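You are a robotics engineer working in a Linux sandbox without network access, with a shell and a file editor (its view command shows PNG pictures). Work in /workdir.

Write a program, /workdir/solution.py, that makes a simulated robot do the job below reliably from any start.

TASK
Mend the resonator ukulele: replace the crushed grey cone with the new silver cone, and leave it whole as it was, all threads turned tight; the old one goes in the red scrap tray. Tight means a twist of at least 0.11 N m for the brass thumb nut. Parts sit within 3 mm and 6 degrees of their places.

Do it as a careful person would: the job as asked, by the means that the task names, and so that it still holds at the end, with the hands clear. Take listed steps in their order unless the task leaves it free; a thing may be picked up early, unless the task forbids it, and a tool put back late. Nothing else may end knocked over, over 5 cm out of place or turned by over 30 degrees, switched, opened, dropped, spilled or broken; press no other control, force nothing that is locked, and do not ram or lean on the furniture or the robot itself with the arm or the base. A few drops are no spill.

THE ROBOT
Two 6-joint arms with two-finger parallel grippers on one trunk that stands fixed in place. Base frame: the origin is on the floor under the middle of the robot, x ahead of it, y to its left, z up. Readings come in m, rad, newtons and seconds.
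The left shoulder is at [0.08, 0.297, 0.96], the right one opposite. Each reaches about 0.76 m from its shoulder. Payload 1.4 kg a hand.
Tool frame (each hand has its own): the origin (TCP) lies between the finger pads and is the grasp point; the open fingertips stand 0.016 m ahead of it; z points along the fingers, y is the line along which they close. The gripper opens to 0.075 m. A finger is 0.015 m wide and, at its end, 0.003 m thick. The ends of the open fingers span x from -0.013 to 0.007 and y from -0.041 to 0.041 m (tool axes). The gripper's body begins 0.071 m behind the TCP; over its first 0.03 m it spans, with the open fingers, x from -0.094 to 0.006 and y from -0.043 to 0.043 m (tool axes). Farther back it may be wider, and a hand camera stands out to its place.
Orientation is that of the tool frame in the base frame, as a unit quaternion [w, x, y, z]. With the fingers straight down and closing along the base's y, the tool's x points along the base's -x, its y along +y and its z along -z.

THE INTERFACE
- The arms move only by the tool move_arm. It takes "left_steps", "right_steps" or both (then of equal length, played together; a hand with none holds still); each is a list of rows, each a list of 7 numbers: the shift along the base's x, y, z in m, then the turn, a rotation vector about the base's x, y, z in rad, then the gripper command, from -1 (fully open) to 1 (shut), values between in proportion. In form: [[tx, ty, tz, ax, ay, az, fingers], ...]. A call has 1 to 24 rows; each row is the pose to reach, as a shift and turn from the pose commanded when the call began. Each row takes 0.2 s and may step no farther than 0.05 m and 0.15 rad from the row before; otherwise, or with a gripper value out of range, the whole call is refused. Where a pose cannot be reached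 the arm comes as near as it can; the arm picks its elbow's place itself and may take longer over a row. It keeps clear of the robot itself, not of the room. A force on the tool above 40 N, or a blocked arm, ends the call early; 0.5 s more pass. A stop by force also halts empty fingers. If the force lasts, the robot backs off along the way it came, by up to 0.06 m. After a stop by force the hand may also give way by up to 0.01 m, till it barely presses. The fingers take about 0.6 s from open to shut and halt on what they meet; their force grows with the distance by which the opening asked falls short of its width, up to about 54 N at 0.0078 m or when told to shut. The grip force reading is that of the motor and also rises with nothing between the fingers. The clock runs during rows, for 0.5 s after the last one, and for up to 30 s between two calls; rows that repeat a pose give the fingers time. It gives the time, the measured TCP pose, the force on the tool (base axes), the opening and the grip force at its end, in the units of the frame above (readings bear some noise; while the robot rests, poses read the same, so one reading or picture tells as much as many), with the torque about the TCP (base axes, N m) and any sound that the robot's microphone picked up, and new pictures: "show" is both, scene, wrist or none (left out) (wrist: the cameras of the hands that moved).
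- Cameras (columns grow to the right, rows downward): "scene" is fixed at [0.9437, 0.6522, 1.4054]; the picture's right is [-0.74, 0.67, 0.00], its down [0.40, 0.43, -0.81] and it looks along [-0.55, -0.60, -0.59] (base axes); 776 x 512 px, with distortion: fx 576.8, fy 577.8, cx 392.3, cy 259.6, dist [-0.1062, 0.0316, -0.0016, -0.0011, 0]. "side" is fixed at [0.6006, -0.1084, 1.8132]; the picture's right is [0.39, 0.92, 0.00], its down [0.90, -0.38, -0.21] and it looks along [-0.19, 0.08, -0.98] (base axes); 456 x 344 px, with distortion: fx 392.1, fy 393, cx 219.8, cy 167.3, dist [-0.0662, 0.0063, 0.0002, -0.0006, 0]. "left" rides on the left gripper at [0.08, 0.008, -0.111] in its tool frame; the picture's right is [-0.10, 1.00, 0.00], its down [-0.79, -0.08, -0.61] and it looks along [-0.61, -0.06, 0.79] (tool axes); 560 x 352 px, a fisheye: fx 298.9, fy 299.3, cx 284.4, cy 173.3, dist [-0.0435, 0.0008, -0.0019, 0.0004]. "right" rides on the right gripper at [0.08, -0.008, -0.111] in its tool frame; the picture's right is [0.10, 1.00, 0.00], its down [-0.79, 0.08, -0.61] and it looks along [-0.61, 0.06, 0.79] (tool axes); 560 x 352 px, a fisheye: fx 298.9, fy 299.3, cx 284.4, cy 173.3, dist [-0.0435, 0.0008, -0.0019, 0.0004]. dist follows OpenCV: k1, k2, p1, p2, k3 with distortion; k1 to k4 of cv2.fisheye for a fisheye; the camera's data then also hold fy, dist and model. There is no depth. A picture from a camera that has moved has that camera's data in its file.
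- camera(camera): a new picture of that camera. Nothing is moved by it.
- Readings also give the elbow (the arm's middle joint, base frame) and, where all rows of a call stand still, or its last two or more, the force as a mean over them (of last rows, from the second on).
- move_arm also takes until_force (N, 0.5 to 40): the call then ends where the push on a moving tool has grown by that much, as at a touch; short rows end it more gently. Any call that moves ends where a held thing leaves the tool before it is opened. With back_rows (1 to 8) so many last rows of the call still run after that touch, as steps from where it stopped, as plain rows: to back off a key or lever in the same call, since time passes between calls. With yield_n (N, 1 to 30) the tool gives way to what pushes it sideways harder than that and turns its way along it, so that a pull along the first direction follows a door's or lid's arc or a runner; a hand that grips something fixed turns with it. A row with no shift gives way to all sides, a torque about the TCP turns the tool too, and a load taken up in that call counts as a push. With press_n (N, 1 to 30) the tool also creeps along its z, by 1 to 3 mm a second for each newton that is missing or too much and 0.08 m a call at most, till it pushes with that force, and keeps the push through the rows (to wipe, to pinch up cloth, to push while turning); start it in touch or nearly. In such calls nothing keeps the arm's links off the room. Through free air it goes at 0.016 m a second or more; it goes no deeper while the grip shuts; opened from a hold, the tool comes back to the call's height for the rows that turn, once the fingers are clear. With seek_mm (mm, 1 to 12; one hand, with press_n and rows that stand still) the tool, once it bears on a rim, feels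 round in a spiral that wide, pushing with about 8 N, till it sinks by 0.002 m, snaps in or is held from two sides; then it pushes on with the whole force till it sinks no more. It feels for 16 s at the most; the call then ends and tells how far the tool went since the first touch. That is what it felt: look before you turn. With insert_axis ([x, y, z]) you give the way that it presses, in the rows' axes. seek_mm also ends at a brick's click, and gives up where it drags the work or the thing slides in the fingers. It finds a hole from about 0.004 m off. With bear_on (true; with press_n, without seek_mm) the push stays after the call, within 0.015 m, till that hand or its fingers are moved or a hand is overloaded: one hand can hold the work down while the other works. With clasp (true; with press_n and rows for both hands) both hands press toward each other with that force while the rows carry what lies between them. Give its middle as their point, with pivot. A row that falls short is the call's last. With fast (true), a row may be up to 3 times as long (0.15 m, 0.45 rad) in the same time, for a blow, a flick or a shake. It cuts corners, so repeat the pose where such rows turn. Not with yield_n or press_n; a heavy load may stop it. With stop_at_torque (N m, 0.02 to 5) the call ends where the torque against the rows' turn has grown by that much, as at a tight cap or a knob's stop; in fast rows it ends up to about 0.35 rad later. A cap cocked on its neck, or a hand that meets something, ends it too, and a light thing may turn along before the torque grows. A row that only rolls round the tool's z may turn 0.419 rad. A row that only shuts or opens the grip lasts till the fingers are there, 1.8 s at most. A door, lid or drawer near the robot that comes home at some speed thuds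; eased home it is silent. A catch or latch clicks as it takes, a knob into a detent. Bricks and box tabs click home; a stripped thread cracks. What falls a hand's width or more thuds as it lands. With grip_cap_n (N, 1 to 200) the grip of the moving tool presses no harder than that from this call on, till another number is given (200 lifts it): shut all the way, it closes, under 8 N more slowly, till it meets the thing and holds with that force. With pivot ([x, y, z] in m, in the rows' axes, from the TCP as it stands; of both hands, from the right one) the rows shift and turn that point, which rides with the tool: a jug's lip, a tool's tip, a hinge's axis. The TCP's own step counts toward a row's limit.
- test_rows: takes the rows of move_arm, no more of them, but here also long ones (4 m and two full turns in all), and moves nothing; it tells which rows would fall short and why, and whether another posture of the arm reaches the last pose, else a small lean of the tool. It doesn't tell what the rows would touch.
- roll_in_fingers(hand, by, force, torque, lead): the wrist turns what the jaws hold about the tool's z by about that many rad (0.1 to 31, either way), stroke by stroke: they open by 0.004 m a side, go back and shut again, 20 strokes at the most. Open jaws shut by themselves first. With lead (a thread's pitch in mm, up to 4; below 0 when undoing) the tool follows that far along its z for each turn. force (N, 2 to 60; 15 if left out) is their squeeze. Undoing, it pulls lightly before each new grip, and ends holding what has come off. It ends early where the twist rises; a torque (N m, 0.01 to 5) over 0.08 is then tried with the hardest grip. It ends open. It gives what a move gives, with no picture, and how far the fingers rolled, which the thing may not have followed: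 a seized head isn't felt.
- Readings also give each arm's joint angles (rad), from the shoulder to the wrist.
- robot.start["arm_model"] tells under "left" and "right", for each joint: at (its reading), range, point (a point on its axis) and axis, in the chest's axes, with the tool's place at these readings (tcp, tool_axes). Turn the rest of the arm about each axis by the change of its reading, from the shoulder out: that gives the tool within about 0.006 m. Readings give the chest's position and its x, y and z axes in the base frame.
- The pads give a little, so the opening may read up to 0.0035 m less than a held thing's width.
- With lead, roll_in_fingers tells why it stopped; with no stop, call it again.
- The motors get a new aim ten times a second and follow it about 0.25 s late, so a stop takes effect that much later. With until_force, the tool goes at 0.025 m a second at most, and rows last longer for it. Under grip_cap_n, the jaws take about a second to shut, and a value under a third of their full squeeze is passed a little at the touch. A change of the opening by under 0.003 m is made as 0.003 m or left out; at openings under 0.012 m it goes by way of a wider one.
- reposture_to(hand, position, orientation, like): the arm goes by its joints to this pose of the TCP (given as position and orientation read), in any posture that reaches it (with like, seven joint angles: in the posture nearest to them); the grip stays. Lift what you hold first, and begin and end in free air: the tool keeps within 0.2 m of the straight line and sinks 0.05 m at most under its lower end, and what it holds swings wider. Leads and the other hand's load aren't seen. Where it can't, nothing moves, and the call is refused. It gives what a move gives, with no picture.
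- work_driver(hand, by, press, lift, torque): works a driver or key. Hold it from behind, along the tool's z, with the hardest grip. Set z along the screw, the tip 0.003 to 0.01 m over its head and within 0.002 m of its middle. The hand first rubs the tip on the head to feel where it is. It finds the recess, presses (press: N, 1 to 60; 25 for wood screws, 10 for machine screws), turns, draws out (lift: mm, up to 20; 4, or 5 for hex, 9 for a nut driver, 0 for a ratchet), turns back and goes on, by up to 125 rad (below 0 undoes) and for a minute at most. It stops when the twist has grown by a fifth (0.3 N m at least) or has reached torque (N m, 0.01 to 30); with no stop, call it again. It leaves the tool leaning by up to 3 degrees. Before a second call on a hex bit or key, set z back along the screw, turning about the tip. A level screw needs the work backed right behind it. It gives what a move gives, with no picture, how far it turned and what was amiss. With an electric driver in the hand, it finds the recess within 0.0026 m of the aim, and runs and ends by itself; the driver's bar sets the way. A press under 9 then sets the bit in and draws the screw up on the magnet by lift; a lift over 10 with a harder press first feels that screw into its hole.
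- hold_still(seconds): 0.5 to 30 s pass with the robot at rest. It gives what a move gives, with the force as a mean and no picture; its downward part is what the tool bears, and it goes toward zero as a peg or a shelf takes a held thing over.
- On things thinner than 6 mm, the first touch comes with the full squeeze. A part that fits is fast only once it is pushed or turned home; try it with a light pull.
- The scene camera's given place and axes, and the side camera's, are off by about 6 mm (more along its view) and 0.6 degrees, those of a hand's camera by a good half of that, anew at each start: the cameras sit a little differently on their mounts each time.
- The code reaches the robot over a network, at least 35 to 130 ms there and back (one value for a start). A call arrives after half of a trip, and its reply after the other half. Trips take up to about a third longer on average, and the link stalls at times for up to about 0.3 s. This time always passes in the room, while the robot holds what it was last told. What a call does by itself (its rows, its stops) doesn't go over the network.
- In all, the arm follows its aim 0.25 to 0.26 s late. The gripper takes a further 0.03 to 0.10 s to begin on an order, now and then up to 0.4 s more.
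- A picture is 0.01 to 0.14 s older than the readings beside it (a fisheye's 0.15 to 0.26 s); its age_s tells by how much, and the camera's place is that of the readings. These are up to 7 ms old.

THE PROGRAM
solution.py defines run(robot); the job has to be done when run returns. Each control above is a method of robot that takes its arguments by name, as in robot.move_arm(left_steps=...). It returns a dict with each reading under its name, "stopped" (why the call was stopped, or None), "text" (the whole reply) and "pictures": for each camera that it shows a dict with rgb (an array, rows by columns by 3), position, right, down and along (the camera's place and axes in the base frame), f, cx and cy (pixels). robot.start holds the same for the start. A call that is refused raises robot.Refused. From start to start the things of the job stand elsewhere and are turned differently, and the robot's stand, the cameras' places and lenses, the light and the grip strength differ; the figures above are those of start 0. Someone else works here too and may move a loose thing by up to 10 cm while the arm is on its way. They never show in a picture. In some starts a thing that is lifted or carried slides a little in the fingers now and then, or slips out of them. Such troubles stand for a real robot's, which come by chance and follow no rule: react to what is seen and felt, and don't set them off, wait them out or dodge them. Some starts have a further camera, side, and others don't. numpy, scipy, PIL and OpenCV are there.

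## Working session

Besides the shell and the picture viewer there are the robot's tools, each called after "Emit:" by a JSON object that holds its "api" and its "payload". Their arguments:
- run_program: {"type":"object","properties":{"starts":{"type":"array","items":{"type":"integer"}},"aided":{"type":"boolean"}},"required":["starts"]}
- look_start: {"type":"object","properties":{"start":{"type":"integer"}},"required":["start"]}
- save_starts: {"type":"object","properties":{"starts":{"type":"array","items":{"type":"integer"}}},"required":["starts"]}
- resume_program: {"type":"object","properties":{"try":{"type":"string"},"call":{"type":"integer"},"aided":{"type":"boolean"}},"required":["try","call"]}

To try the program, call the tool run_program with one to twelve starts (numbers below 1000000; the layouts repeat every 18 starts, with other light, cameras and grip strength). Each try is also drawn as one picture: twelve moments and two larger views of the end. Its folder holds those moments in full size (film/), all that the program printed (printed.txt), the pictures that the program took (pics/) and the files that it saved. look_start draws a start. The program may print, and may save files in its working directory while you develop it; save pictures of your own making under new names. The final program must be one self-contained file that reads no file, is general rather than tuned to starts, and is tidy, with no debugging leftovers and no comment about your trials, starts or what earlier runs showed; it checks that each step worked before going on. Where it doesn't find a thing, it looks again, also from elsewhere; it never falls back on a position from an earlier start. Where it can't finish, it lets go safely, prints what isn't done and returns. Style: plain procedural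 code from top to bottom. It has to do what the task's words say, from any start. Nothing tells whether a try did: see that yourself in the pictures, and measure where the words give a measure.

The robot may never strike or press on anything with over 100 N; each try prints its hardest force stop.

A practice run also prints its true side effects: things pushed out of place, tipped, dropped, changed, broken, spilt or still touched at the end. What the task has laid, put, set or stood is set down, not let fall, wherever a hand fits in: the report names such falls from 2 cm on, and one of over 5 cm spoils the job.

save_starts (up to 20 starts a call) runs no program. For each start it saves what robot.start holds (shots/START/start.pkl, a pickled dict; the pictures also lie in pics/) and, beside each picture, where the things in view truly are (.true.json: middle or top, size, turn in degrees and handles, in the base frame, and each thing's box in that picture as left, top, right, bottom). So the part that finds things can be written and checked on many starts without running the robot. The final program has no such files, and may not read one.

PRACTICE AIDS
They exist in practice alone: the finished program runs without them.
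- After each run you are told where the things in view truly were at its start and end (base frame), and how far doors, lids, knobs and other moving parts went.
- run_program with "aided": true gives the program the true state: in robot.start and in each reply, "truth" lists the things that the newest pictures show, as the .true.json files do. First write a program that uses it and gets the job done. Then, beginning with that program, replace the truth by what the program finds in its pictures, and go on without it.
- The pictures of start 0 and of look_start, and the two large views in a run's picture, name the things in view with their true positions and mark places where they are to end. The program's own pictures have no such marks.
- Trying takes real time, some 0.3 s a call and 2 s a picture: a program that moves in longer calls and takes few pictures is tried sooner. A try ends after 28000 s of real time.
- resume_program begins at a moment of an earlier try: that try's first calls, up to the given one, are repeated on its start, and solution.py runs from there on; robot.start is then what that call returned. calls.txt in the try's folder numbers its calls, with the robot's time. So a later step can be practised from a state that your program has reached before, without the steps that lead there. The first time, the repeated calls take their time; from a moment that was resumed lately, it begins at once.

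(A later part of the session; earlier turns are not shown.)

Emit:
{"api": "run_program", "payload": {"starts": [19,22,25,27,28,30,31,33,34,1014,2009,3005], "aided": true}}

```text
start 19: the program ran to its end; ended at 926 s after 343 calls; force stops 0; side effects: none; picture: runs/035_start19/film.png
truly, at the start (base frame, m): teal resonator ukulele body middle [0.485, 0.203, 0.774], turned -64.0 degrees; new silver cone middle [0.229, 0.313, 0.759], turned -42.0 degrees; round wooden bridge middle [0.468, 0.237, 0.813], turned -64.0 degrees; silver cover plate middle [0.468, 0.236, 0.813], turned -64.0 degrees; brass thumb nut middle [0.431, 0.313, 0.805], turned -64.0 degrees; brass thumb nut middle [0.55, 0.216, 0.805], turned -64.0 degrees; brass thumb nut middle [0.433, 0.159, 0.805], turned -64.0 degrees; crushed grey cone middle [0.468, 0.237, 0.792], turned -64.0 degrees; scrap top [0.603, -0.118, 0.744], turned -41.0 degrees; polishing cloth middle [0.293, 0.477, 0.76], its own corners [[0.328, 0.454, 0.741], [0.331, 0.543, 0.741], [0.35, 0.45, 0.765], [0.182, 0.414, 0.741]], 22% lying open; wax tin middle [0.458, 0.589, 0.76], turned -45.0 degrees; white spray cap middle [0.398, 0.649, 0.759], turned -45.0 degrees; red scrap tray middle [0.603, -0.118, 0.754], turned -41.0 degrees; lemon oil middle [0.521, 0.645, 0.778], turned -45.0 degrees; black tone knob middle [0.117, 0.643, 0.756], turned -45.0 degrees; polish spray middle [0.458, 0.709, 0.791], turned -45.0 degrees
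truly, at the end (base frame, m): teal resonator ukulele body middle [0.484, 0.204, 0.774], turned -64.0 degrees; new silver cone middle [0.467, 0.236, 0.792], turned 19.0 degrees; round wooden bridge middle [0.467, 0.236, 0.813], turned -64.0 degrees; silver cover plate middle [0.467, 0.237, 0.813], turned -64.0 degrees; brass thumb nut middle [0.43, 0.314, 0.805], turned 130.0 degrees; brass thumb nut middle [0.55, 0.217, 0.805], turned -72.0 degrees; brass thumb nut middle [0.433, 0.159, 0.805], turned -117.0 degrees; crushed grey cone middle [0.595, -0.118, 0.762], turned -98.0 degrees; scrap top [0.603, -0.118, 0.744], turned -41.0 degrees; polishing cloth middle [0.293, 0.476, 0.76], its own corners [[0.328, 0.454, 0.741], [0.331, 0.543, 0.741], [0.35, 0.45, 0.765], [0.183, 0.413, 0.741]], 22% lying open; black tone knob middle [0.117, 0.643, 0.756], turned -45.0 degrees; white spray cap middle [0.398, 0.649, 0.759], turned -45.0 degrees; wax tin middle [0.458, 0.589, 0.76], turned -45.0 degrees; knurled cap nut middle [0.163, 0.686, 0.754], turned -45.0 degrees; knurled cap nut middle [0.205, 0.728, 0.754], turned -45.0 degrees; gold volume knob middle [0.076, 0.684, 0.756], turned -45.0 degrees
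END call 343 t 925.7 real 2261

start 22: the program ran to its end; ended at 859 s after 332 calls; force stops 0; side effects: none; picture: runs/035_start22/film.png
truly, at the start (base frame, m): teal resonator ukulele body middle [0.451, 0.112, 0.774], turned -98.0 degrees; new silver cone middle [0.49, 0.363, 0.759], turned -90.0 degrees; round wooden bridge middle [0.456, 0.149, 0.813], turned -98.0 degrees; silver cover plate middle [0.456, 0.149, 0.813], turned -98.0 degrees; brass thumb nut middle [0.468, 0.234, 0.805], turned -98.0 degrees; brass thumb nut middle [0.513, 0.086, 0.805], turned -98.0 degrees; brass thumb nut middle [0.384, 0.104, 0.805], turned -98.0 degrees; crushed grey cone middle [0.456, 0.149, 0.792], turned -98.0 degrees; scrap top [0.424, -0.226, 0.744], turned -80.0 degrees; red scrap tray middle [0.424, -0.226, 0.754], turned -80.0 degrees; brass baseplate middle [0.6, -0.202, 0.747], turned -90.0 degrees; polishing cloth middle [0.644, 0.43, 0.76], its own corners [[0.653, 0.39, 0.741], [0.718, 0.45, 0.741], [0.665, 0.371, 0.765], [0.522, 0.464, 0.741]], 22% lying open
truly, at the end (base frame, m): teal resonator ukulele body middle [0.451, 0.112, 0.774], turned -97.0 degrees; new silver cone middle [0.456, 0.149, 0.792], turned -122.0 degrees; round wooden bridge middle [0.456, 0.15, 0.813], turned -96.0 degrees; silver cover plate middle [0.455, 0.149, 0.813], turned -97.0 degrees; brass thumb nut middle [0.467, 0.234, 0.805], turned 23.0 degrees; brass thumb nut middle [0.513, 0.087, 0.805], turned -173.0 degrees; brass thumb nut middle [0.384, 0.104, 0.805], turned -150.0 degrees; crushed grey cone middle [0.42, -0.23, 0.762], turned -136.0 degrees; scrap top [0.424, -0.226, 0.744], turned -80.0 degrees; red scrap tray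 middle [0.424, -0.226, 0.754], turned -80.0 degrees; steel pole piece middle [0.584, -0.491, 0.759], turned -90.0 degrees; steel pole piece middle [0.584, -0.525, 0.759], turned -90.0 degrees; steel pole piece middle [0.584, -0.559, 0.759], turned -90.0 degrees; steel pole piece middle [0.584, -0.593, 0.759], turned -90.0 degrees; pole block middle [0.602, -0.542, 0.747], turned -90.0 degrees; steel pole piece middle [0.62, -0.491, 0.759], turned -90.0 degrees
END call 332 t 859.3 real 2119

start 25: the program ran to its end; ended at 933 s after 377 calls; force stops 0; side effects: none; picture: runs/035_start25/film.png
truly, at the start (base frame, m): teal resonator ukulele body middle [0.556, 0.111, 0.774], turned -89.0 degrees; new silver cone middle [0.463, 0.346, 0.758], turned -93.0 degrees; round wooden bridge middle [0.556, 0.149, 0.813], turned -89.0 degrees; silver cover plate middle [0.556, 0.149, 0.813], turned -89.0 degrees; brass thumb nut middle [0.555, 0.234, 0.805], turned -89.0 degrees; brass thumb nut middle [0.621, 0.095, 0.805], turned -89.0 degrees; brass thumb nut middle [0.491, 0.094, 0.805], turned -89.0 degrees; crushed grey cone middle [0.556, 0.149, 0.792], turned -89.0 degrees; scrap top [0.416, -0.256, 0.744], turned -97.0 degrees; red scrap tray middle [0.416, -0.256, 0.754], turned -97.0 degrees; brass baseplate middle [0.6, -0.202, 0.747], turned -90.0 degrees
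truly, at the end (base frame, m): teal resonator ukulele body middle [0.558, 0.111, 0.774], turned -90.0 degrees; new silver cone middle [0.558, 0.149, 0.792], turned -118.0 degrees; round wooden bridge middle [0.558, 0.15, 0.813], turned -90.0 degrees; silver cover plate middle [0.558, 0.149, 0.813], turned -90.0 degrees; brass thumb nut middle [0.558, 0.233, 0.805], turned -82.0 degrees; brass thumb nut middle [0.623, 0.094, 0.805], turned -5.0 degrees; brass thumb nut middle [0.493, 0.093, 0.805], turned 147.0 degrees; crushed grey cone middle [0.411, -0.252, 0.762], turned -131.0 degrees; scrap top [0.416, -0.256, 0.744], turned -97.0 degrees; red scrap tray middle [0.416, -0.256, 0.754], turned -97.0 degrees; steel pole piece middle [0.584, -0.491, 0.759], turned -90.0 degrees; steel pole piece middle [0.584, -0.525, 0.759], turned -90.0 degrees; steel pole piece middle [0.584, -0.559, 0.759], turned -90.0 degrees; steel pole piece middle [0.584, -0.593, 0.759], turned -90.0 degrees; pole block middle [0.602, -0.542, 0.747], turned -90.0 degrees; steel pole piece middle [0.62, -0.491, 0.759], turned -90.0 degrees
END call 377 t 932.9 real 2427

start 27: the program ran to its end; ended at 866 s after 339 calls; force stops 0; side effects: none; picture: runs/035_start27/film.png
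truly, at the start (base frame, m): teal resonator ukulele body middle [0.482, 0.104, 0.774], turned -54.0 degrees; new silver cone middle [0.423, 0.374, 0.758], turned -82.0 degrees; round wooden bridge middle [0.46, 0.134, 0.813], turned -54.0 degrees; silver cover plate middle [0.46, 0.134, 0.813], turned -54.0 degrees; brass thumb nut middle [0.41, 0.203, 0.805], turned -54.0 degrees; brass thumb nut middle [0.545, 0.129, 0.805], turned -54.0 degrees; brass thumb nut middle [0.44, 0.052, 0.805], turned -54.0 degrees; crushed grey cone middle [0.46, 0.134, 0.792], turned -54.0 degrees; scrap top [0.423, -0.211, 0.744], turned -90.0 degrees; red scrap tray middle [0.423, -0.211, 0.754], turned -90.0 degrees; brass baseplate middle [0.6, -0.202, 0.747], turned -90.0 degrees
truly, at the end (base frame, m): teal resonator ukulele body middle [0.482, 0.104, 0.774], turned -54.0 degrees; new silver cone middle [0.46, 0.133, 0.792], turned -118.0 degrees; round wooden bridge middle [0.46, 0.133, 0.813], turned -51.0 degrees; silver cover plate middle [0.46, 0.134, 0.813], turned -54.0 degrees; brass thumb nut middle [0.409, 0.202, 0.805], turned -141.0 degrees; brass thumb nut middle [0.544, 0.128, 0.805], turned -71.0 degrees; brass thumb nut middle [0.439, 0.051, 0.805], turned -3.0 degrees; crushed grey cone middle [0.419, -0.216, 0.762], turned -89.0 degrees; scrap top [0.423, -0.211, 0.744], turned -90.0 degrees; red scrap tray middle [0.423, -0.211, 0.754], turned -90.0 degrees; steel pole piece middle [0.584, -0.491, 0.759], turned -90.0 degrees; steel pole piece middle [0.584, -0.525, 0.759], turned -90.0 degrees; steel pole piece middle [0.584, -0.559, 0.759], turned -90.0 degrees; steel pole piece middle [0.584, -0.593, 0.759], turned -90.0 degrees; pole block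 middle [0.602, -0.542, 0.747], turned -90.0 degrees; steel pole piece middle [0.62, -0.491, 0.759], turned -90.0 degrees
END call 339 t 865.6 real 2198

start 28: the program ran to its end; ended at 830 s after 320 calls; force stops 0; side effects: none; picture: runs/035_start28/film.png
truly, at the start (base frame, m): teal resonator ukulele body middle [0.366, 0.102, 0.774], turned -74.0 degrees; new silver cone middle [0.325, 0.389, 0.758], turned -99.0 degrees; round wooden bridge middle [0.356, 0.138, 0.813], turned -74.0 degrees; silver cover plate middle [0.356, 0.138, 0.813], turned -74.0 degrees; brass thumb nut middle [0.332, 0.22, 0.805], turned -74.0 degrees; brass thumb nut middle [0.434, 0.104, 0.805], turned -74.0 degrees; brass thumb nut middle [0.309, 0.067, 0.805], turned -74.0 degrees; crushed grey cone middle [0.356, 0.138, 0.792], turned -74.0 degrees; scrap top [0.344, -0.203, 0.744], turned -89.0 degrees; red scrap tray middle [0.344, -0.203, 0.754], turned -89.0 degrees; polishing cloth middle [0.544, 0.43, 0.76], its own corners [[0.553, 0.39, 0.741], [0.618, 0.45, 0.741], [0.566, 0.371, 0.765], [0.422, 0.464, 0.741]], 22% lying open; brass baseplate middle [0.5, -0.202, 0.747], turned -90.0 degrees; wound coil middle [0.585, -0.193, 0.746], turned -90.0 degrees
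truly, at the end (base frame, m): teal resonator ukulele body middle [0.367, 0.102, 0.774], turned -74.0 degrees; new silver cone middle [0.357, 0.138, 0.792], turned -149.0 degrees; round wooden bridge middle [0.357, 0.139, 0.813], turned -74.0 degrees; silver cover plate middle [0.356, 0.138, 0.813], turned -74.0 degrees; brass thumb nut middle [0.333, 0.22, 0.805], turned 104.0 degrees; brass thumb nut middle [0.434, 0.103, 0.805], turned -155.0 degrees; brass thumb nut middle [0.309, 0.068, 0.805], turned 172.0 degrees; crushed grey cone middle [0.339, -0.2, 0.762], turned -106.0 degrees; scrap top [0.344, -0.203, 0.744], turned -89.0 degrees; steel pole piece middle [0.484, -0.491, 0.759], turned -90.0 degrees; steel pole piece middle [0.484, -0.525, 0.759], turned -90.0 degrees; steel pole piece middle [0.484, -0.559, 0.759], turned -90.0 degrees; steel pole piece middle [0.52, -0.491, 0.759], turned -90.0 degrees; steel pole piece middle [0.484, -0.593, 0.759], turned -90.0 degrees; pole block middle [0.502, -0.543, 0.747], turned -90.0 degrees; steel pole piece middle [0.52, -0.525, 0.759], turned -90.0 degrees
END call 320 t 829.6 real 2033

start 30: the program ran to its end; ended at 934 s after 361 calls; force stops 0; side effects: none; picture: runs/035_start30/film.png
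truly, at the start (base frame, m): teal resonator ukulele body middle [0.451, 0.112, 0.774], turned -55.0 degrees; new silver cone middle [0.238, 0.243, 0.759], turned -45.0 degrees; round wooden bridge middle [0.429, 0.143, 0.813], turned -55.0 degrees; silver cover plate middle [0.429, 0.143, 0.813], turned -55.0 degrees; brass thumb nut middle [0.38, 0.212, 0.805], turned -55.0 degrees; brass thumb nut middle [0.514, 0.135, 0.805], turned -55.0 degrees; brass thumb nut middle [0.408, 0.06, 0.805], turned -55.0 degrees; crushed grey cone middle [0.429, 0.143, 0.792], turned -55.0 degrees; scrap top [0.593, -0.19, 0.744], turned -60.0 degrees; polishing cloth middle [0.293, 0.406, 0.76], its own corners [[0.328, 0.383, 0.741], [0.331, 0.473, 0.741], [0.35, 0.379, 0.765], [0.182, 0.344, 0.741]], 22% lying open; black tone knob middle [0.117, 0.573, 0.756], turned -45.0 degrees; knurled cap nut middle [0.163, 0.615, 0.754], turned -45.0 degrees; knurled cap nut middle [0.205, 0.658, 0.754], turned -45.0 degrees; white spray cap middle [0.398, 0.578, 0.759], turned -45.0 degrees; gold volume knob middle [0.076, 0.614, 0.756], turned -45.0 degrees; brass thumbwheel middle [0.12, 0.658, 0.757], turned -45.0 degrees
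truly, at the end (base frame, m): teal resonator ukulele body middle [0.45, 0.113, 0.774], turned -55.0 degrees; new silver cone middle [0.429, 0.143, 0.792], turned 10.0 degrees; round wooden bridge middle [0.429, 0.144, 0.813], turned -55.0 degrees; silver cover plate middle [0.429, 0.143, 0.813], turned -55.0 degrees; brass thumb nut middle [0.38, 0.213, 0.805], turned 18.0 degrees; brass thumb nut middle [0.514, 0.136, 0.805], turned 0.0 degrees; brass thumb nut middle [0.407, 0.061, 0.805], turned 64.0 degrees; crushed grey cone middle [0.587, -0.192, 0.762], turned -93.0 degrees; scrap top [0.593, -0.19, 0.744], turned -60.0 degrees; polishing cloth middle [0.293, 0.406, 0.76], its own corners [[0.328, 0.383, 0.741], [0.331, 0.473, 0.741], [0.35, 0.379, 0.765], [0.183, 0.344, 0.741]], 22% lying open; white spray cap middle [0.398, 0.578, 0.759], turned -45.0 degrees; wax tin middle [0.458, 0.518, 0.76], turned -45.0 degrees; black tone knob middle [0.117, 0.573, 0.756], turned -45.0 degrees; knurled cap nut middle [0.163, 0.615, 0.754], turned -45.0 degrees; knurled cap nut middle [0.205, 0.658, 0.754], turned -45.0 degrees; polish spray middle [0.458, 0.638, 0.791], turned -45.0 degrees
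  #300 t786 TROUBLE the thumb nut is no longer where it was
END call 361 t 934.2 real 2265

start 31: the program ran to its end; ended at 889 s after 352 calls; force stops 0; side effects: none; picture: runs/035_start31/film.png
truly, at the start (base frame, m): teal resonator ukulele body middle [0.484, 0.053, 0.774], turned -54.0 degrees; new silver cone middle [0.324, 0.266, 0.758], turned -46.0 degrees; round wooden bridge middle [0.462, 0.083, 0.813], turned -54.0 degrees; silver cover plate middle [0.462, 0.083, 0.813], turned -54.0 degrees; brass thumb nut middle [0.413, 0.152, 0.805], turned -54.0 degrees; brass thumb nut middle [0.547, 0.077, 0.805], turned -54.0 degrees; brass thumb nut middle [0.441, 0.001, 0.805], turned -54.0 degrees; crushed grey cone middle [0.462, 0.083, 0.792], turned -54.0 degrees; scrap top [0.757, -0.21, 0.744], turned -35.0 degrees; black tone knob middle [0.223, 0.608, 0.756], turned -45.0 degrees; polishing cloth middle [0.399, 0.441, 0.76], its own corners [[0.434, 0.419, 0.741], [0.437, 0.508, 0.741], [0.456, 0.414, 0.765], [0.289, 0.379, 0.741]], 22% lying open; knurled cap nut middle [0.269, 0.651, 0.754], turned -45.0 degrees; gold volume knob middle [0.182, 0.649, 0.756], turned -45.0 degrees; brass thumbwheel middle [0.226, 0.693, 0.757], turned -45.0 degrees; knurled cap nut middle [0.311, 0.693, 0.754], turned -45.0 degrees; gold volume knob middle [0.141, 0.69, 0.756], turned -45.0 degrees
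truly, at the end (base frame, m): teal resonator ukulele body middle [0.484, 0.053, 0.774], turned -54.0 degrees; new silver cone middle [0.463, 0.083, 0.792], turned -71.0 degrees; round wooden bridge middle [0.462, 0.083, 0.813], turned -54.0 degrees; silver cover plate middle [0.462, 0.083, 0.813], turned -54.0 degrees; brass thumb nut middle [0.412, 0.152, 0.805], turned -40.0 degrees; brass thumb nut middle [0.547, 0.077, 0.805], turned 18.0 degrees; brass thumb nut middle [0.441, 0.001, 0.805], turned -57.0 degrees; crushed grey cone middle [0.751, -0.21, 0.762], turned -91.0 degrees; scrap top [0.757, -0.21, 0.744], turned -35.0 degrees; polishing cloth middle [0.399, 0.441, 0.76], its own corners [[0.433, 0.419, 0.741], [0.437, 0.508, 0.741], [0.456, 0.415, 0.765], [0.288, 0.38, 0.741]], 22% lying open; black tone knob middle [0.223, 0.608, 0.756], turned -45.0 degrees; white spray cap middle [0.504, 0.613, 0.759], turned -45.0 degrees; small parts board middle [0.269, 0.735, 0.75], turned -45.0 degrees; wax tin middle [0.564, 0.553, 0.76], turned -45.0 degrees; polish spray middle [0.564, 0.674, 0.791], turned -45.0 degrees; lemon oil middle [0.628, 0.61, 0.778], turned -45.0 degrees
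END call 352 t 888.8 real 2189

start 33: the program ran to its end; ended at 857 s after 334 calls; force stops 0; side effects: none; picture: runs/035_start33/film.png
truly, at the start (base frame, m): teal resonator ukulele body middle [0.445, 0.1, 0.774], turned -63.0 degrees; new silver cone middle [0.49, 0.363, 0.759], turned -90.0 degrees; round wooden bridge middle [0.428, 0.134, 0.813], turned -63.0 degrees; silver cover plate middle [0.428, 0.134, 0.813], turned -63.0 degrees; brass thumb nut middle [0.39, 0.21, 0.805], turned -63.0 degrees; brass thumb nut middle [0.511, 0.114, 0.805], turned -63.0 degrees; brass thumb nut middle [0.394, 0.056, 0.805], turned -63.0 degrees; crushed grey cone middle [0.428, 0.134, 0.792], turned -63.0 degrees; scrap top [0.452, -0.234, 0.744], turned -92.0 degrees; red scrap tray middle [0.452, -0.234, 0.754], turned -92.0 degrees; polishing cloth middle [0.644, 0.43, 0.76], its own corners [[0.653, 0.39, 0.741], [0.718, 0.45, 0.741], [0.665, 0.371, 0.765], [0.522, 0.464, 0.741]], 22% lying open
truly, at the end (base frame, m): teal resonator ukulele body middle [0.445, 0.1, 0.774], turned -63.0 degrees; new silver cone middle [0.429, 0.133, 0.792], turned -125.0 degrees; round wooden bridge middle [0.429, 0.134, 0.813], turned -63.0 degrees; silver cover plate middle [0.428, 0.133, 0.813], turned -63.0 degrees; brass thumb nut middle [0.39, 0.209, 0.805], turned -92.0 degrees; brass thumb nut middle [0.511, 0.114, 0.805], turned -126.0 degrees; brass thumb nut middle [0.395, 0.055, 0.805], turned -4.0 degrees; crushed grey cone middle [0.447, -0.242, 0.762], turned -103.0 degrees; scrap top [0.453, -0.234, 0.744], turned -92.0 degrees; red scrap tray middle [0.453, -0.234, 0.754], turned -92.0 degrees; steel pole piece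 middle [0.584, -0.491, 0.759], turned -90.0 degrees; steel pole piece middle [0.584, -0.525, 0.759], turned -90.0 degrees; steel pole piece middle [0.584, -0.559, 0.759], turned -90.0 degrees; steel pole piece middle [0.584, -0.593, 0.759], turned -90.0 degrees; pole block middle [0.602, -0.542, 0.747], turned -90.0 degrees; steel pole piece middle [0.62, -0.491, 0.759], turned -90.0 degrees
END call 334 t 856.5 real 2121

start 34: the program ran to its end; ended at 969 s after 385 calls; force stops 0; side effects: none; picture: runs/035_start34/film.png
truly, at the start (base frame, m): teal resonator ukulele body middle [0.527, 0.084, 0.774], turned -99.0 degrees; new silver cone middle [0.256, 0.408, 0.758], turned -109.0 degrees; round wooden bridge middle [0.533, 0.121, 0.813], turned -99.0 degrees; silver cover plate middle [0.533, 0.121, 0.813], turned -99.0 degrees; brass thumb nut middle [0.545, 0.205, 0.805], turned -99.0 degrees; brass thumb nut middle [0.589, 0.057, 0.805], turned -99.0 degrees; brass thumb nut middle [0.46, 0.077, 0.805], turned -99.0 degrees; crushed grey cone middle [0.533, 0.121, 0.792], turned -99.0 degrees; scrap top [0.301, -0.193, 0.744], turned -88.0 degrees; red scrap tray middle [0.301, -0.193, 0.754], turned -88.0 degrees; brass baseplate middle [0.45, -0.152, 0.747], turned -90.0 degrees; wound coil middle [0.535, -0.142, 0.746], turned -90.0 degrees; polishing cloth middle [0.494, 0.48, 0.76], its own corners [[0.503, 0.44, 0.741], [0.568, 0.5, 0.741], [0.515, 0.421, 0.765], [0.372, 0.514, 0.741]], 22% lying open; wound coil middle [0.593, -0.142, 0.746], turned -90.0 degrees
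truly, at the end (base frame, m): teal resonator ukulele body middle [0.532, 0.084, 0.774], turned -98.0 degrees; new silver cone middle [0.537, 0.122, 0.792], turned 168.0 degrees; round wooden bridge middle [0.537, 0.123, 0.813], turned -98.0 degrees; silver cover plate middle [0.537, 0.121, 0.813], turned -98.0 degrees; brass thumb nut middle [0.549, 0.205, 0.805], turned 88.0 degrees; brass thumb nut middle [0.594, 0.057, 0.805], turned -110.0 degrees; brass thumb nut middle [0.465, 0.076, 0.805], turned -29.0 degrees; crushed grey cone middle [0.296, -0.188, 0.762], turned -141.0 degrees; scrap top [0.301, -0.193, 0.744], turned -88.0 degrees; steel pole piece middle [0.434, -0.441, 0.759], turned -90.0 degrees; steel pole piece middle [0.434, -0.475, 0.759], turned -90.0 degrees; steel pole piece middle [0.434, -0.509, 0.759], turned -90.0 degrees; steel pole piece middle [0.434, -0.543, 0.759], turned -90.0 degrees; pole block middle [0.452, -0.492, 0.747], turned -90.0 degrees; steel pole piece middle [0.47, -0.441, 0.759], turned -90.0 degrees; steel pole piece middle [0.47, -0.475, 0.759], turned -90.0 degrees
  #136 t378 TROUBLE stopped in row 6 (left hand): the held thing left the tool; the commanded pose is now the measured one
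END call 385 t 969.3 real 2412

start 1014: the program ran to its end; ended at 925 s after 263 calls; force stops 0; side effects: none; picture: runs/035_start1014/film.png
truly, at the start (base frame, m): teal resonator ukulele body middle [0.422, 0.066, 0.774], turned -60.0 degrees; new silver cone middle [0.267, 0.285, 0.759], turned -45.0 degrees; round wooden bridge middle [0.403, 0.098, 0.813], turned -60.0 degrees; silver cover plate middle [0.403, 0.098, 0.813], turned -60.0 degrees; brass thumb nut middle [0.36, 0.172, 0.805], turned -60.0 degrees; brass thumb nut middle [0.487, 0.084, 0.805], turned -60.0 degrees; brass thumb nut middle [0.375, 0.018, 0.805], turned -60.0 degrees; crushed grey cone middle [0.403, 0.098, 0.792], turned -60.0 degrees; scrap top [0.629, -0.155, 0.744], turned -58.0 degrees; polishing cloth middle [0.329, 0.441, 0.76], its own corners [[0.363, 0.419, 0.741], [0.367, 0.508, 0.741], [0.385, 0.414, 0.765], [0.218, 0.379, 0.741]], 22% lying open
truly, at the end (base frame, m): teal resonator ukulele body middle [0.422, 0.066, 0.774], turned -60.0 degrees; new silver cone middle [0.267, 0.285, 0.759], turned -45.0 degrees; silver cover plate middle [0.434, 0.129, 0.822], turned -64.0 degrees; brass thumb nut middle [0.375, 0.238, 0.744], turned 172.0 degrees; brass thumb nut middle [0.265, 0.1, 0.744], turned -176.0 degrees; brass thumb nut middle [0.37, 0.339, 0.744], turned -101.0 degrees; crushed grey cone middle [0.403, 0.098, 0.792], turned -60.0 degrees; scrap top [0.629, -0.155, 0.744], turned -58.0 degrees; polishing cloth middle [0.329, 0.441, 0.76], its own corners [[0.363, 0.419, 0.741], [0.367, 0.508, 0.741], [0.385, 0.414, 0.765], [0.218, 0.379, 0.741]], 22% lying open; black tone knob middle [0.153, 0.608, 0.756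], turned -45.0 degrees; knurled cap nut middle [0.198, 0.651, 0.754], turned -45.0 degrees; white spray cap middle [0.433, 0.613, 0.759], turned -45.0 degrees; knurled cap nut middle [0.24, 0.693, 0.754], turned -45.0 degrees; gold volume knob middle [0.112, 0.649, 0.756], turned -45.0 degrees; wax tin middle [0.493, 0.553, 0.76], turned -45.0 degrees; brass thumbwheel middle [0.156, 0.693, 0.757], turned -45.0 degrees
  #114 t351 TROUBLE stopped in row 4 (left hand): the held thing left the tool; the commanded pose is now the measured one
  #159 t527 TROUBLE the cover plate is nowhere to be seen
  #208 t719 TROUBLE the cover plate is nowhere to be seen
  #259 t916 TROUBLE the cover plate is nowhere to be seen
GAVE UP the cover plate is nowhere to be seen

start 2009: the program ran to its end; ended at 807 s after 328 calls; force stops 0; side effects: none; picture: runs/035_start2009/film.png
truly, at the start (base frame, m): teal resonator ukulele body middle [0.446, 0.107, 0.774], turned -107.0 degrees; new silver cone middle [0.39, 0.363, 0.759], turned -90.0 degrees; round wooden bridge middle [0.457, 0.143, 0.813], turned -107.0 degrees; silver cover plate middle [0.457, 0.143, 0.813], turned -107.0 degrees; brass thumb nut middle [0.482, 0.225, 0.805], turned -107.0 degrees; brass thumb nut middle [0.503, 0.072, 0.805], turned -107.0 degrees; brass thumb nut middle [0.379, 0.11, 0.805], turned -107.0 degrees; crushed grey cone middle [0.457, 0.143, 0.792], turned -107.0 degrees; scrap top [0.346, -0.211, 0.744], turned -90.0 degrees; red scrap tray middle [0.346, -0.211, 0.754], turned -90.0 degrees; brass baseplate middle [0.5, -0.202, 0.747], turned -90.0 degrees; polishing cloth middle [0.544, 0.43, 0.76], its own corners [[0.553, 0.39, 0.741], [0.618,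 0.45, 0.741], [0.565, 0.371, 0.765], [0.422, 0.464, 0.741]], 22% lying open; wound coil middle [0.585, -0.192, 0.746], turned -90.0 degrees
truly, at the end (base frame, m): teal resonator ukulele body middle [0.445, 0.108, 0.774], turned -106.0 degrees; new silver cone middle [0.456, 0.143, 0.792], turned -124.0 degrees; round wooden bridge middle [0.456, 0.143, 0.813], turned -106.0 degrees; silver cover plate middle [0.455, 0.144, 0.813], turned -106.0 degrees; brass thumb nut middle [0.479, 0.225, 0.805], turned 55.0 degrees; brass thumb nut middle [0.503, 0.073, 0.805], turned -38.0 degrees; brass thumb nut middle [0.378, 0.109, 0.805], turned -46.0 degrees; crushed grey cone middle [0.34, -0.208, 0.762], turned -146.0 degrees; scrap top [0.346, -0.211, 0.744], turned -90.0 degrees; steel pole piece middle [0.484, -0.491, 0.759], turned -90.0 degrees; steel pole piece middle [0.484, -0.525, 0.759], turned -90.0 degrees; steel pole piece middle [0.484, -0.559, 0.759], turned -90.0 degrees; red scrap tray middle [0.346, -0.211, 0.754], turned -90.0 degrees; steel pole piece middle [0.52, -0.491, 0.759], turned -90.0 degrees; pole block middle [0.502, -0.542, 0.747], turned -90.0 degrees; steel pole piece middle [0.484, -0.593, 0.759], turned -90.0 degrees
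END call 328 t 807.1 real 1996

start 3005: the program ran to its end; ended at 883 s after 332 calls; force stops 0; side effects: none; picture: runs/035_start3005/film.png
truly, at the start (base frame, m): teal resonator ukulele body middle [0.406, 0.127, 0.774], turned -19.0 degrees; new silver cone middle [0.231, 0.32, 0.759], turned -45.0 degrees; round wooden bridge middle [0.371, 0.139, 0.813], turned -19.0 degrees; silver cover plate middle [0.371, 0.139, 0.813], turned -19.0 degrees; brass thumb nut middle [0.291, 0.168, 0.805], turned -19.0 degrees; brass thumb nut middle [0.444, 0.182, 0.805], turned -19.0 degrees; brass thumb nut middle [0.401, 0.06, 0.805], turned -19.0 degrees; crushed grey cone middle [0.371, 0.139, 0.792], turned -19.0 degrees; scrap top [0.578, -0.113, 0.744], turned -41.0 degrees; polishing cloth middle [0.293, 0.476, 0.76], its own corners [[0.328, 0.454, 0.741], [0.331, 0.543, 0.741], [0.35, 0.45, 0.765], [0.182, 0.414, 0.741]], 22% lying open; wax tin middle [0.458, 0.589, 0.76], turned -45.0 degrees; red scrap tray middle [0.578, -0.113, 0.754], turned -41.0 degrees; white spray cap middle [0.398, 0.649, 0.759], turned -45.0 degrees
truly, at the end (base frame, m): teal resonator ukulele body middle [0.405, 0.126, 0.774], turned -19.0 degrees; new silver cone middle [0.37, 0.139, 0.792], turned -158.0 degrees; round wooden bridge middle [0.37, 0.14, 0.813], turned -20.0 degrees; silver cover plate middle [0.37, 0.138, 0.813], turned -19.0 degrees; brass thumb nut middle [0.29, 0.167, 0.805], turned -138.0 degrees; brass thumb nut middle [0.443, 0.182, 0.805], turned -8.0 degrees; brass thumb nut middle [0.4, 0.059, 0.805], turned -20.0 degrees; crushed grey cone middle [0.568, -0.114, 0.762], turned -54.0 degrees; scrap top [0.579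, -0.113, 0.744], turned -41.0 degrees; polishing cloth middle [0.293, 0.477, 0.76], its own corners [[0.328, 0.454, 0.741], [0.331, 0.543, 0.741], [0.35, 0.45, 0.765], [0.183, 0.415, 0.741]], 22% lying open; wax tin middle [0.458, 0.589, 0.76], turned -45.0 degrees; white spray cap middle [0.398, 0.649, 0.759], turned -45.0 degrees; black tone knob middle [0.117, 0.643, 0.756], turned -45.0 degrees; knurled cap nut middle [0.163, 0.686, 0.754], turned -45.0 degrees; knurled cap nut middle [0.205, 0.728, 0.754], turned -45.0 degrees; gold volume knob middle [0.076, 0.684, 0.756], turned -45.0 degrees
END call 332 t 883.3 real 2237
```

```bash
cd /workdir; W=200 ./nt 035_start1014 4 4 | head -50; echo; W=200 ./nt 035_start34 5 6 | head -50; ls runs/035_start1014; cat runs/035_start1014/printed.txt | tail -5
```

```text
STEP 4 take off the cover plate call 106 t 337.1 real 701
  #107 t340 spot cover plate 1356 of 1787 green 1356
  #107 t340 grip left cover plate swing 61 tilt 10 spare 1 [506. 288. 740.   0.   0.   0.]
  #108 t342 sight body 0.96 473 [-1.6  2.2 -1.3 -0.   0.   0.2]
  #108 t342 grip left cover plate swing 61 tilt 10 spare 1 [506. 292. 740.   0.   0.   0.]
  #109 t344 sight body 0.96 462 [-0.2 -0.3 -0.8 -0.1  0.1 -0. ]
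  #112 t347 shut cover plate 0.0196 54.0 [ 0.  -0.3  1.  -0.3 -0.1 -0. ]
        TRUE plate [0.403, 0.099, 0.836] -60.0  0.82
  #113 t349 sight body 1.0 62 [-0.1 -0.2  0.8 -0.1 -0.2 -0.2]
  #113 t349 lifted [-0.5 -0.4 22.7 -0.1  0.4  0.2]
  #113 t349 held cover plate 0.95 379 [ 0.1 -0.2  0.4  0.1  0.1  0. ]
  #114 t351 REPLY stopped in row 4 (left hand): the held thing left the tool; the commanded pose is now the measured one ['stopped in row 4 (left hand): the held thing left the tool; the commanded pos
  #114 t351 raised: stopped in row 4 (left hand): the held thing left the tool; the commanded pose is now the measured one
  #114 t351 TROUBLE stopped in row 4 (left hand): the held thing left the tool; the commanded pose is now the measured one
  #129 t379 sight new cone 0.63 99 [ 0.1 -0.5 -0.   0.7  0.2  0. ]
  #130 t382 sight body 0.72 74 [ 0.7 -0.  -1.7  0.2 -0.2  0.3]
        TRUE cone [0.267, 0.285, 0.759] -45.0 1 0.74 | plate [0.434, 0.129, 0.822] -64.0 11 0.782 | cone [0.403, 0.098, 0.792] -60.0  0.774 | tray [0.629, -0.155, 0.754] -58.0  0.74 | baseplate [0.744
  #131 t388 sight cover plate 0.07 20 [-16.9  13.9   1.4   0.   -0.  -36.7]
  #132 t393 sight cover plate 0.08 22 [-21.3   5.8   0.5   0.    0.  149.5]
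  #135 t399 likely cover plate 0.39 [441. 130. 800.   0.   0. -48.]
  #135 t399 likely cover plate 0.1 [444. 502. 800.   0.   0.  24.]
  #136 t408 sight cover plate 0.22 106 [  6.5 -12.9   1.2  -0.5  -0.6   6.8]
  #137 t413 sight cover plate 0.29 144 [ 2.7 -7.6  1.6 -0.9 -0.4 -0.5]
  #138 t420 sight cover plate 0.2 87 [ 75.   18.6   0.3  -0.2   0.4 -65.1]
  #139 t425 sight cover plate 0.18 90 [  2.5  50.6  -0.9   0.2  -0.2 103.8]
  #140 t430 sight cover plate 0.1 49 [-17.2  16.1  -0.1  -0.2  -0.5 175.2]
  #141 t435 sight cover plate 0.11 56 [-16.4  -4.7  -0.5  -0.    0.    4.6]
  #142 t443 sight cover plate 0.05 26 [-11.6 -19.6  -0.3   0.1   0.2  28.3]
  #143 t448 sight cover plate 0.05 26 [-50.  -14.9   0.3   0.    0.1 -20. ]
  #151 t473 likely cover plate 0.22 [432. 124. 800.   0.   0. -66.]
  #151 t473 likely cover plate 0.11 [402.  88. 800.   0.   0. 138.]
  #152 t493 sight cover plate 0.23 114 [ 2.8  5.  -1.6 -1.  -0.4  2.9]
  #153 t498 sight cover plate 0.3 154 [ 2.9  6.1 -0.4 -0.5 -0.9  2.9]
  #154 t503 sight cover plate 0.25 109 [ -2.1 -54.4   2.1   0.9   0.  162.6]
  #155 t508 sight cover plate 0.28 141 [ -2.8 -50.7  -5.6  -0.8  -0.6 156.9]
  #156 t512 sight cover plate 0.26 124 [ 9.1 45.2 -0.2  0.2  0.   8.3]
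  #157 t518 sight cover plate 0.27 138 [ 17.5  36.9  -0.1  -0.8   0.5 174. ]
  #158 t522 sight cover plate 0.24 113 [ 25.1 -46.9  -2.7  -0.7   1.7 138. ]
  #159 t527 sight cover plate 0.3 151 [ 27.4 -53.5   0.8  -0.5   0.6 158.6]
  #159 t527 raised: the cover plate is nowhere to be seen
  #159 t527 TROUBLE the cover plate is nowhere to be seen
  #174 t558 sight new cone 0.69 107 [-0.1 -0.1 -0.1  0.7  0.1  0. ]
  #175 t561 sight body 0.53 74 [ 0.   0.1  0.   0.2 -0.3 -0.2]
  #176 t566 sight body 0.55 86 [ 0.8  0.1  0.4  0.  -0.3 -0.2]
  #179 t573 likely body 0.45 [408.  97. 798.   0.   0. -57.]
  #179 t573 likely body 0.29 [ 357.  409.  798.   -0.   -0. -156.]
  #180 t578 sight body 0.52 74 [-0.4 -4.8 -0.9  0.2 -0.1 -2.9]
  #181 t584 sight body 0.57 92 [ 1.1 -3.6 -0.6  0.1 -0.2 -2.8]
  #182 t590 sight body 0.17 24 [ 43.7 -55.9   0.3   0.   -0.1 147.3]
  #183 t596 sight body 0.16 24 [ 41.7 -55.1   1.1   0.    0.  150.1]

STEP 5 take off the bridge call 170 t 464.5 real 1039
  #170 t464 grip left bridge swing 12 tilt 20 spare 1 [398. 124. 740.   0.   0.   0.]
  #171 t467 sight body 1.0 172 [-1.7 -1.  -1.8 -0.1 -0.1  0.6]
  #171 t467 grip left bridge swing 12 tilt 20 spare 1 [398. 124. 740.   0.   0.   0.]
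  #172 t469 sight body 1.0 163 [-0.2  0.4  0.3 -0.  -0.3  0.1]
  #175 t472 shut bridge 0.0029 51.2 [-0.7  0.2 -0.1  0.   0.2  0.1]
        TRUE bridge [0.535, 0.123, 0.826] -98.0  0.818
  #176 t474 sight body 1.0 164 [ 0.6  0.2  1.4  0.1 -0.2 -0.1]
  #176 t474 lifted [-0.7 -1.1 13.5 -0.2  0.2  0.1]
  #176 t474 held bridge 0.77 36 [ 0.1  1.5 -1.1  2.2  0.  -0. ]
  #177 t477 held bridge 0.74 35 [ 0.   0.4 -0.1  0.5 -0.1 -0.1]
  #177 t477 spot bridge 159 of 184 green 159
        TRUE bridge [0.383, 0.128, 0.748] -118.0  0.74
  #180 t481 sight bridge 0.96 86 [-1.3 -0.8  1.   0.2 -0.1  0.1]
STEP 6 lay the crushed cone in the tray call 180 t 481.4 real 1092
  #180 t481 grip left crushed cone swing 0 tilt 20 spare 1 [ 291.3 -177.3  744.     0.     0.     3. ]
  #180 t481 grip right crushed cone swing 0 tilt 44 spare 1 [ 291.1 -187.9  744.     0.     0.     3. ]
  #182 t486 sight tray 0.93 86 [ 17.1 -16.4   2.2  -0.3  -0.3  -0.8]
  #182 t486 grip left crushed cone swing 0 tilt 25 spare 1 [ 308.8 -192.7  746.2   -0.3   -0.3    2.2]
  #183 t490 sight body 1.0 179 [ 0.7 -0.3 -1.2  0.1 -0.3 -0.1]
  #183 t490 grip left crushed cone swing 0 tilt 25 spare 1 [ 308.8 -192.7  746.2   -0.3   -0.3    2.2]
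  #184 t492 sight body 1.0 170 [ 0.5 -0.4 -1.  -0.2 -0.2 -0.1]
  #187 t495 shut crushed cone 0.022 50.3 [ 0.7 -0.1  1.2  0.   0.   0. ]
  #188 t498 sight body 0.99 83 [ 0.6  0.7  1.4  0.1 -0.3 -0. ]
  #188 t498 lifted [ -0.4  -0.3  50.9   0.4   0.1 167.7]
  #188 t498 held crushed cone 0.64 58 [ 0.  -0.9  1.1 -0.1  0.1 -0. ]
  #189 t502 held crushed cone 0.9 81 [-0.   0.3 -0.1 -0.1  0.  -0. ]
  #189 t502 sight tray 1.0 16 [-0.1  0.   0.5 -0.1 -0.   0.2]
  #191 t504 held crushed cone 0.88 80 [ 0.  -0.1  0.2  0.   0.   0. ]
  #191 t504 sight tray 0.9 38 [ 0.1 -0.4  0.5 -0.5  0.3 -0.2]
  #195 t510 sight tray 0.94 81 [-0.8 -0.6 -0.1 -0.2 -0.2  0.1]
  #195 t510 sight crushed cone 0.98 110 [-0.5 -0.2  1.  -0.7  0.5 -0. ]
calls.txt
film
film.png
log.pkl
notes.txt
pics
printed.txt
solution.py
step00.pkl
step01.pkl
step02.pkl
step03.pkl
step04.pkl
  #114 t351 TROUBLE stopped in row 4 (left hand): the held thing left the tool; the commanded pose is now the measured one
  #159 t527 TROUBLE the cover plate is nowhere to be seen
  #208 t719 TROUBLE the cover plate is nowhere to be seen
  #259 t916 TROUBLE the cover plate is nowhere to be seen
GAVE UP the cover plate is nowhere to be seen
```

View /workdir/runs/035_start1014/film.png

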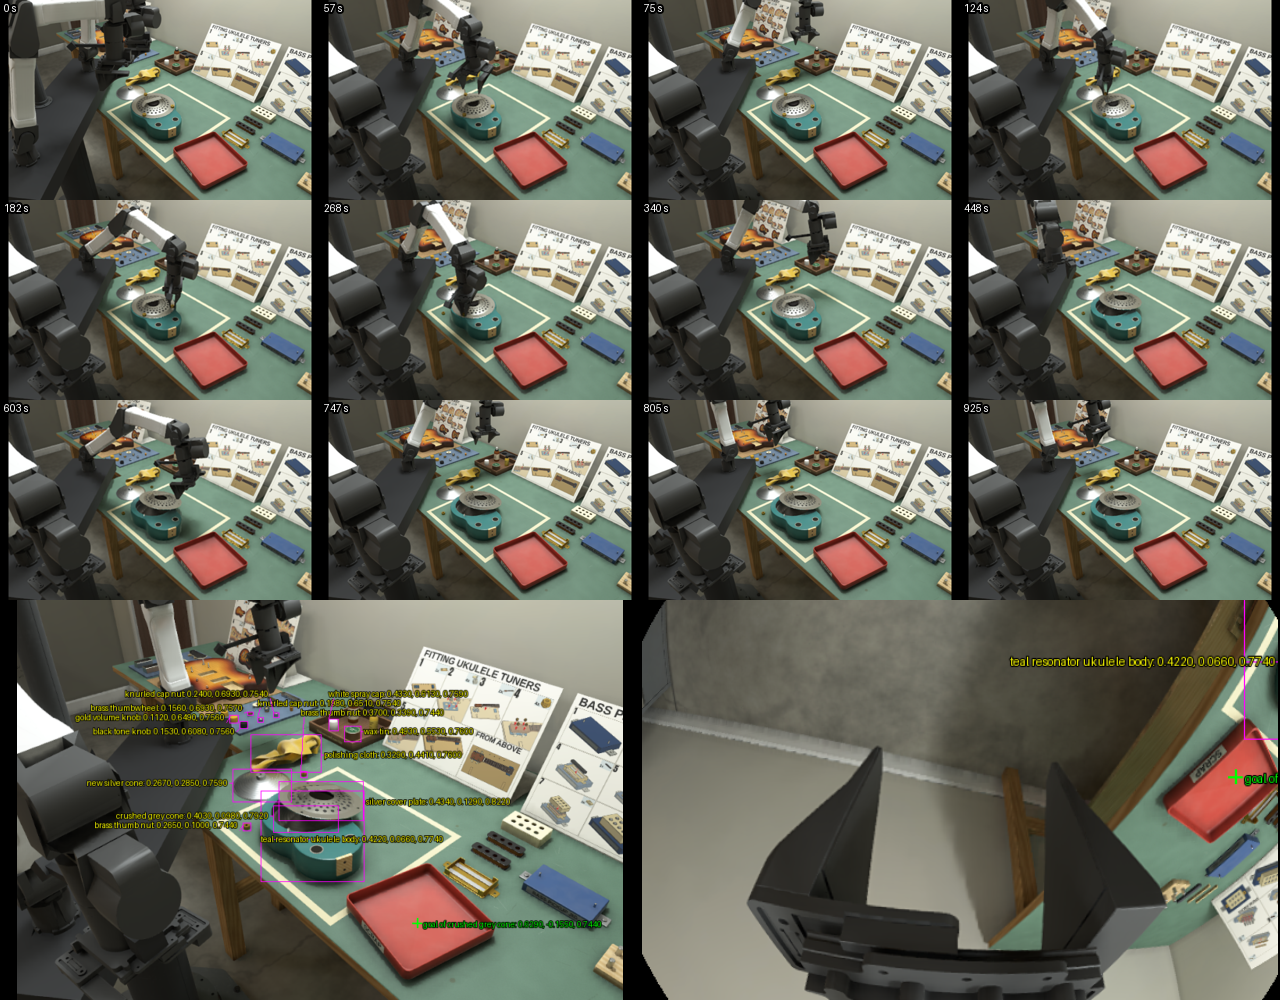

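```bash
cd /workdir; grep -n -B6 -A22 "TROUBLE" runs/035_start34/notes.txt | cut -c1-210; echo ======; grep -n -B8 -A14 "TROUBLE" runs/035_start30/notes.txt | cut -c1-210
```

```text
89-  #131 t371 sight body 0.94 494 [-2.   0.9 -1.2 -0.  -0.   0.3]
90-  #131 t371 grip left cover plate swing 12 tilt 20 spare 1 [450. 320. 740.   0.   0.   0.]
91-  #132 t373 sight body 0.94 476 [-1.2  0.5 -0.   0.   0.2 -0.1]
92-  #135 t376 shut cover plate 0.0194 40.0 [-0.5  0.   0.7  0.3 -0.1 -0. ]
93-  #136 t378 REPLY stopped in row 6 (left hand): the held thing left the tool; the commanded pose is now the measured one ['stopped in row 6 (left hand): the held thing left the tool; the commanded pose is no
94-  #136 t378 raised: stopped in row 6 (left hand): the held thing left the tool; the commanded pose is now the measured one
95:  #136 t378 TROUBLE stopped in row 6 (left hand): the held thing left the tool; the commanded pose is now the measured one
96-  #151 t408 sight new cone 0.84 131 [-0.1  0.1 -0.3  0.4  0.1 -0. ]
97-  #152 t412 sight body 0.54 79 [ 1.4 -0.1  0.1 -0.   0.1 -0.1]
98-  #153 t417 sight body 0.62 88 [ 2.4  0.4  1.  -0.   0.  -0.5]
99-        TRUE cone [0.256, 0.408, 0.758] -109.0  0.74 | plate [0.534, 0.123, 0.813] -98.0  0.798 | cone [0.535, 0.122, 0.792] -98.0  0.774
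100-  #154 t423 sight cover plate 0.07 10 [ 106.4 -107.    -0.9    0.1    0.1  101.1]
101-  #155 t428 sight cover plate 0.09 16 [-130.5  -29.1   -0.2    0.     0.   -84.3]
102-  #158 t435 likely cover plate 0.49 [531. 130. 800.  -0.  -0. -99.]
103-  #158 t435 likely cover plate 0.11 [ 534.  -95.  800.   -0.   -0. -153.]
104-  #159 t445 sight cover plate 0.93 464 [ 5.  18.4 -2.4 -0.4  0.   1.3]
105-  #160 t448 spot cover plate 1415 of 1787 green 1405
106-  #160 t448 grip left cover plate swing 12 tilt 20 spare 1 [450. 316. 740.   0.   0.   0.]
107-  #161 t450 sight cover plate 0.94 470 [-0.2 -0.8  0.1 -0.2  0.   0. ]
108-  #161 t450 grip left cover plate swing 12 tilt 20 spare 1 [450. 316. 740.   0.   0.   0.]
109-  #162 t452 sight cover plate 0.92 424 [ 0.   0.7 -0.   0.  -0.  -0.1]
110-  #165 t456 shut cover plate 0.0194 50.6 [-0.9 -1.2  0.7  0.1  0.1  0.2]
111-        TRUE plate [0.534, 0.123, 0.823] -98.0  0.808
112-  #166 t457 held cover plate 0.93 389 [-0.1  1.   0.2  0.1  0.2 -0.2]
113-  #167 t460 held cover plate 0.93 391 [-0. -0. -0. -0. -0. -0.]
114-  #167 t460 spot cover plate 0 of 1789 green 0
115-        TRUE plate [0.437, 0.318, 0.755] -88.0  0.74
116-  #170 t464 sight cover plate 0.95 435 [-0.5  0.5  0.6 -0.1  0.3  0.1]
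117-STEP 5 take off the bridge call 170 t 464.5 real 1039
======
339-        TRUE body [0.451, 0.112, 0.774] -55.0  0.74 | nut [0.38, 0.213, 0.805] 18.0  0.8 | nut [0.514, 0.136, 0.805] 0.0  0.8 | nut [0.346, 0.025, 0.744] 94.0  0.74
340-STEP 12 screw on thumb nut 3 call 298 t 780.7 real 1892
341-  #298 t781 swing 10 -112 112
342-  #298 t781 grip left thumb nut swing 20 tilt 10 spare 1 [396.   64.6 806.4  -0.   -0.2 -54.9]
343-  #299 t784 sight thumb nut 0.95 42 [-0.9 -1.1 -0.1 -0.   0.  -0. ]
344-  #299 t784 grip left thumb nut swing 20 tilt 10 spare 1 [396.   64.6 806.4  -0.   -0.2 -54.9]
345-  #300 t786 sight thumb nut 0.07 3 [ 0.9 -8.4  0.   0.  -0.   0. ]
346-  #300 t786 raised: the thumb nut is no longer where it was
347:  #300 t786 TROUBLE the thumb nut is no longer where it was
348-  #315 t816 sight body 0.91 464 [-2.4  0.3 -0.8 -0.1 -0.   0.2]
349-  #315 t816 grip left cover plate swing 58 tilt 10 spare 1 [510. 352. 740.   0.   0.   0.]
350-        TRUE cone [0.429, 0.144, 0.792] 10.0  0.774 | plate [0.429, 0.143, 0.813] -55.0  0.798 | cone [0.587, -0.192, 0.762] -93.0  0.744 | baseplate [0.709, -0.072, 0.747] -45.0  0.74 | tray [0.593, -0.19,
351-  #315 t816 swing 10 -112 112
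352-  #315 t816 grip left thumb nut swing 20 tilt 10 spare 1 [395.2  66.6 805.7  -0.2   0.  -54.6]
353-  #316 t819 sight thumb nut 0.18 8 [-55.2  93.8   0.   -0.    0.   -0. ]
354-  #317 t821 sight thumb nut 0.11 5 [-23.7  94.    0.   -0.    0.    0. ]
355-  #320 t824 likely thumb nut 0.81 [262.5  80.5 740.    0.    0.    0. ]
356-  #320 t824 likely thumb nut 0.79 [268.5 121.  800.    0.    0.    0. ]
357-  #321 t828 sight thumb nut 0.93 41 [-1.8  6.  -0.2 -0.  -0.  -0. ]
358-  #321 t828 grip left thumb nut swing -20 tilt 10 spare 1 [395.2  66.6 805.7  -0.2   0.  -54.6]
359-  #322 t831 sight thumb nut 0.98 43 [-1.3 -0.4  0.1 -0.1  0.  -0. ]
360-  #325 t835 shut thumb nut 0.015 38.4 [-0.5 -1.3  0.2  0.1  0.1  0.3]
361-        TRUE nut [0.38, 0.213, 0.805] 18.0  0.8 | nut [0.514, 0.136, 0.805] 0.0  0.8 | nut [0.273, 0.083, 0.758] 74.0  0.753
```

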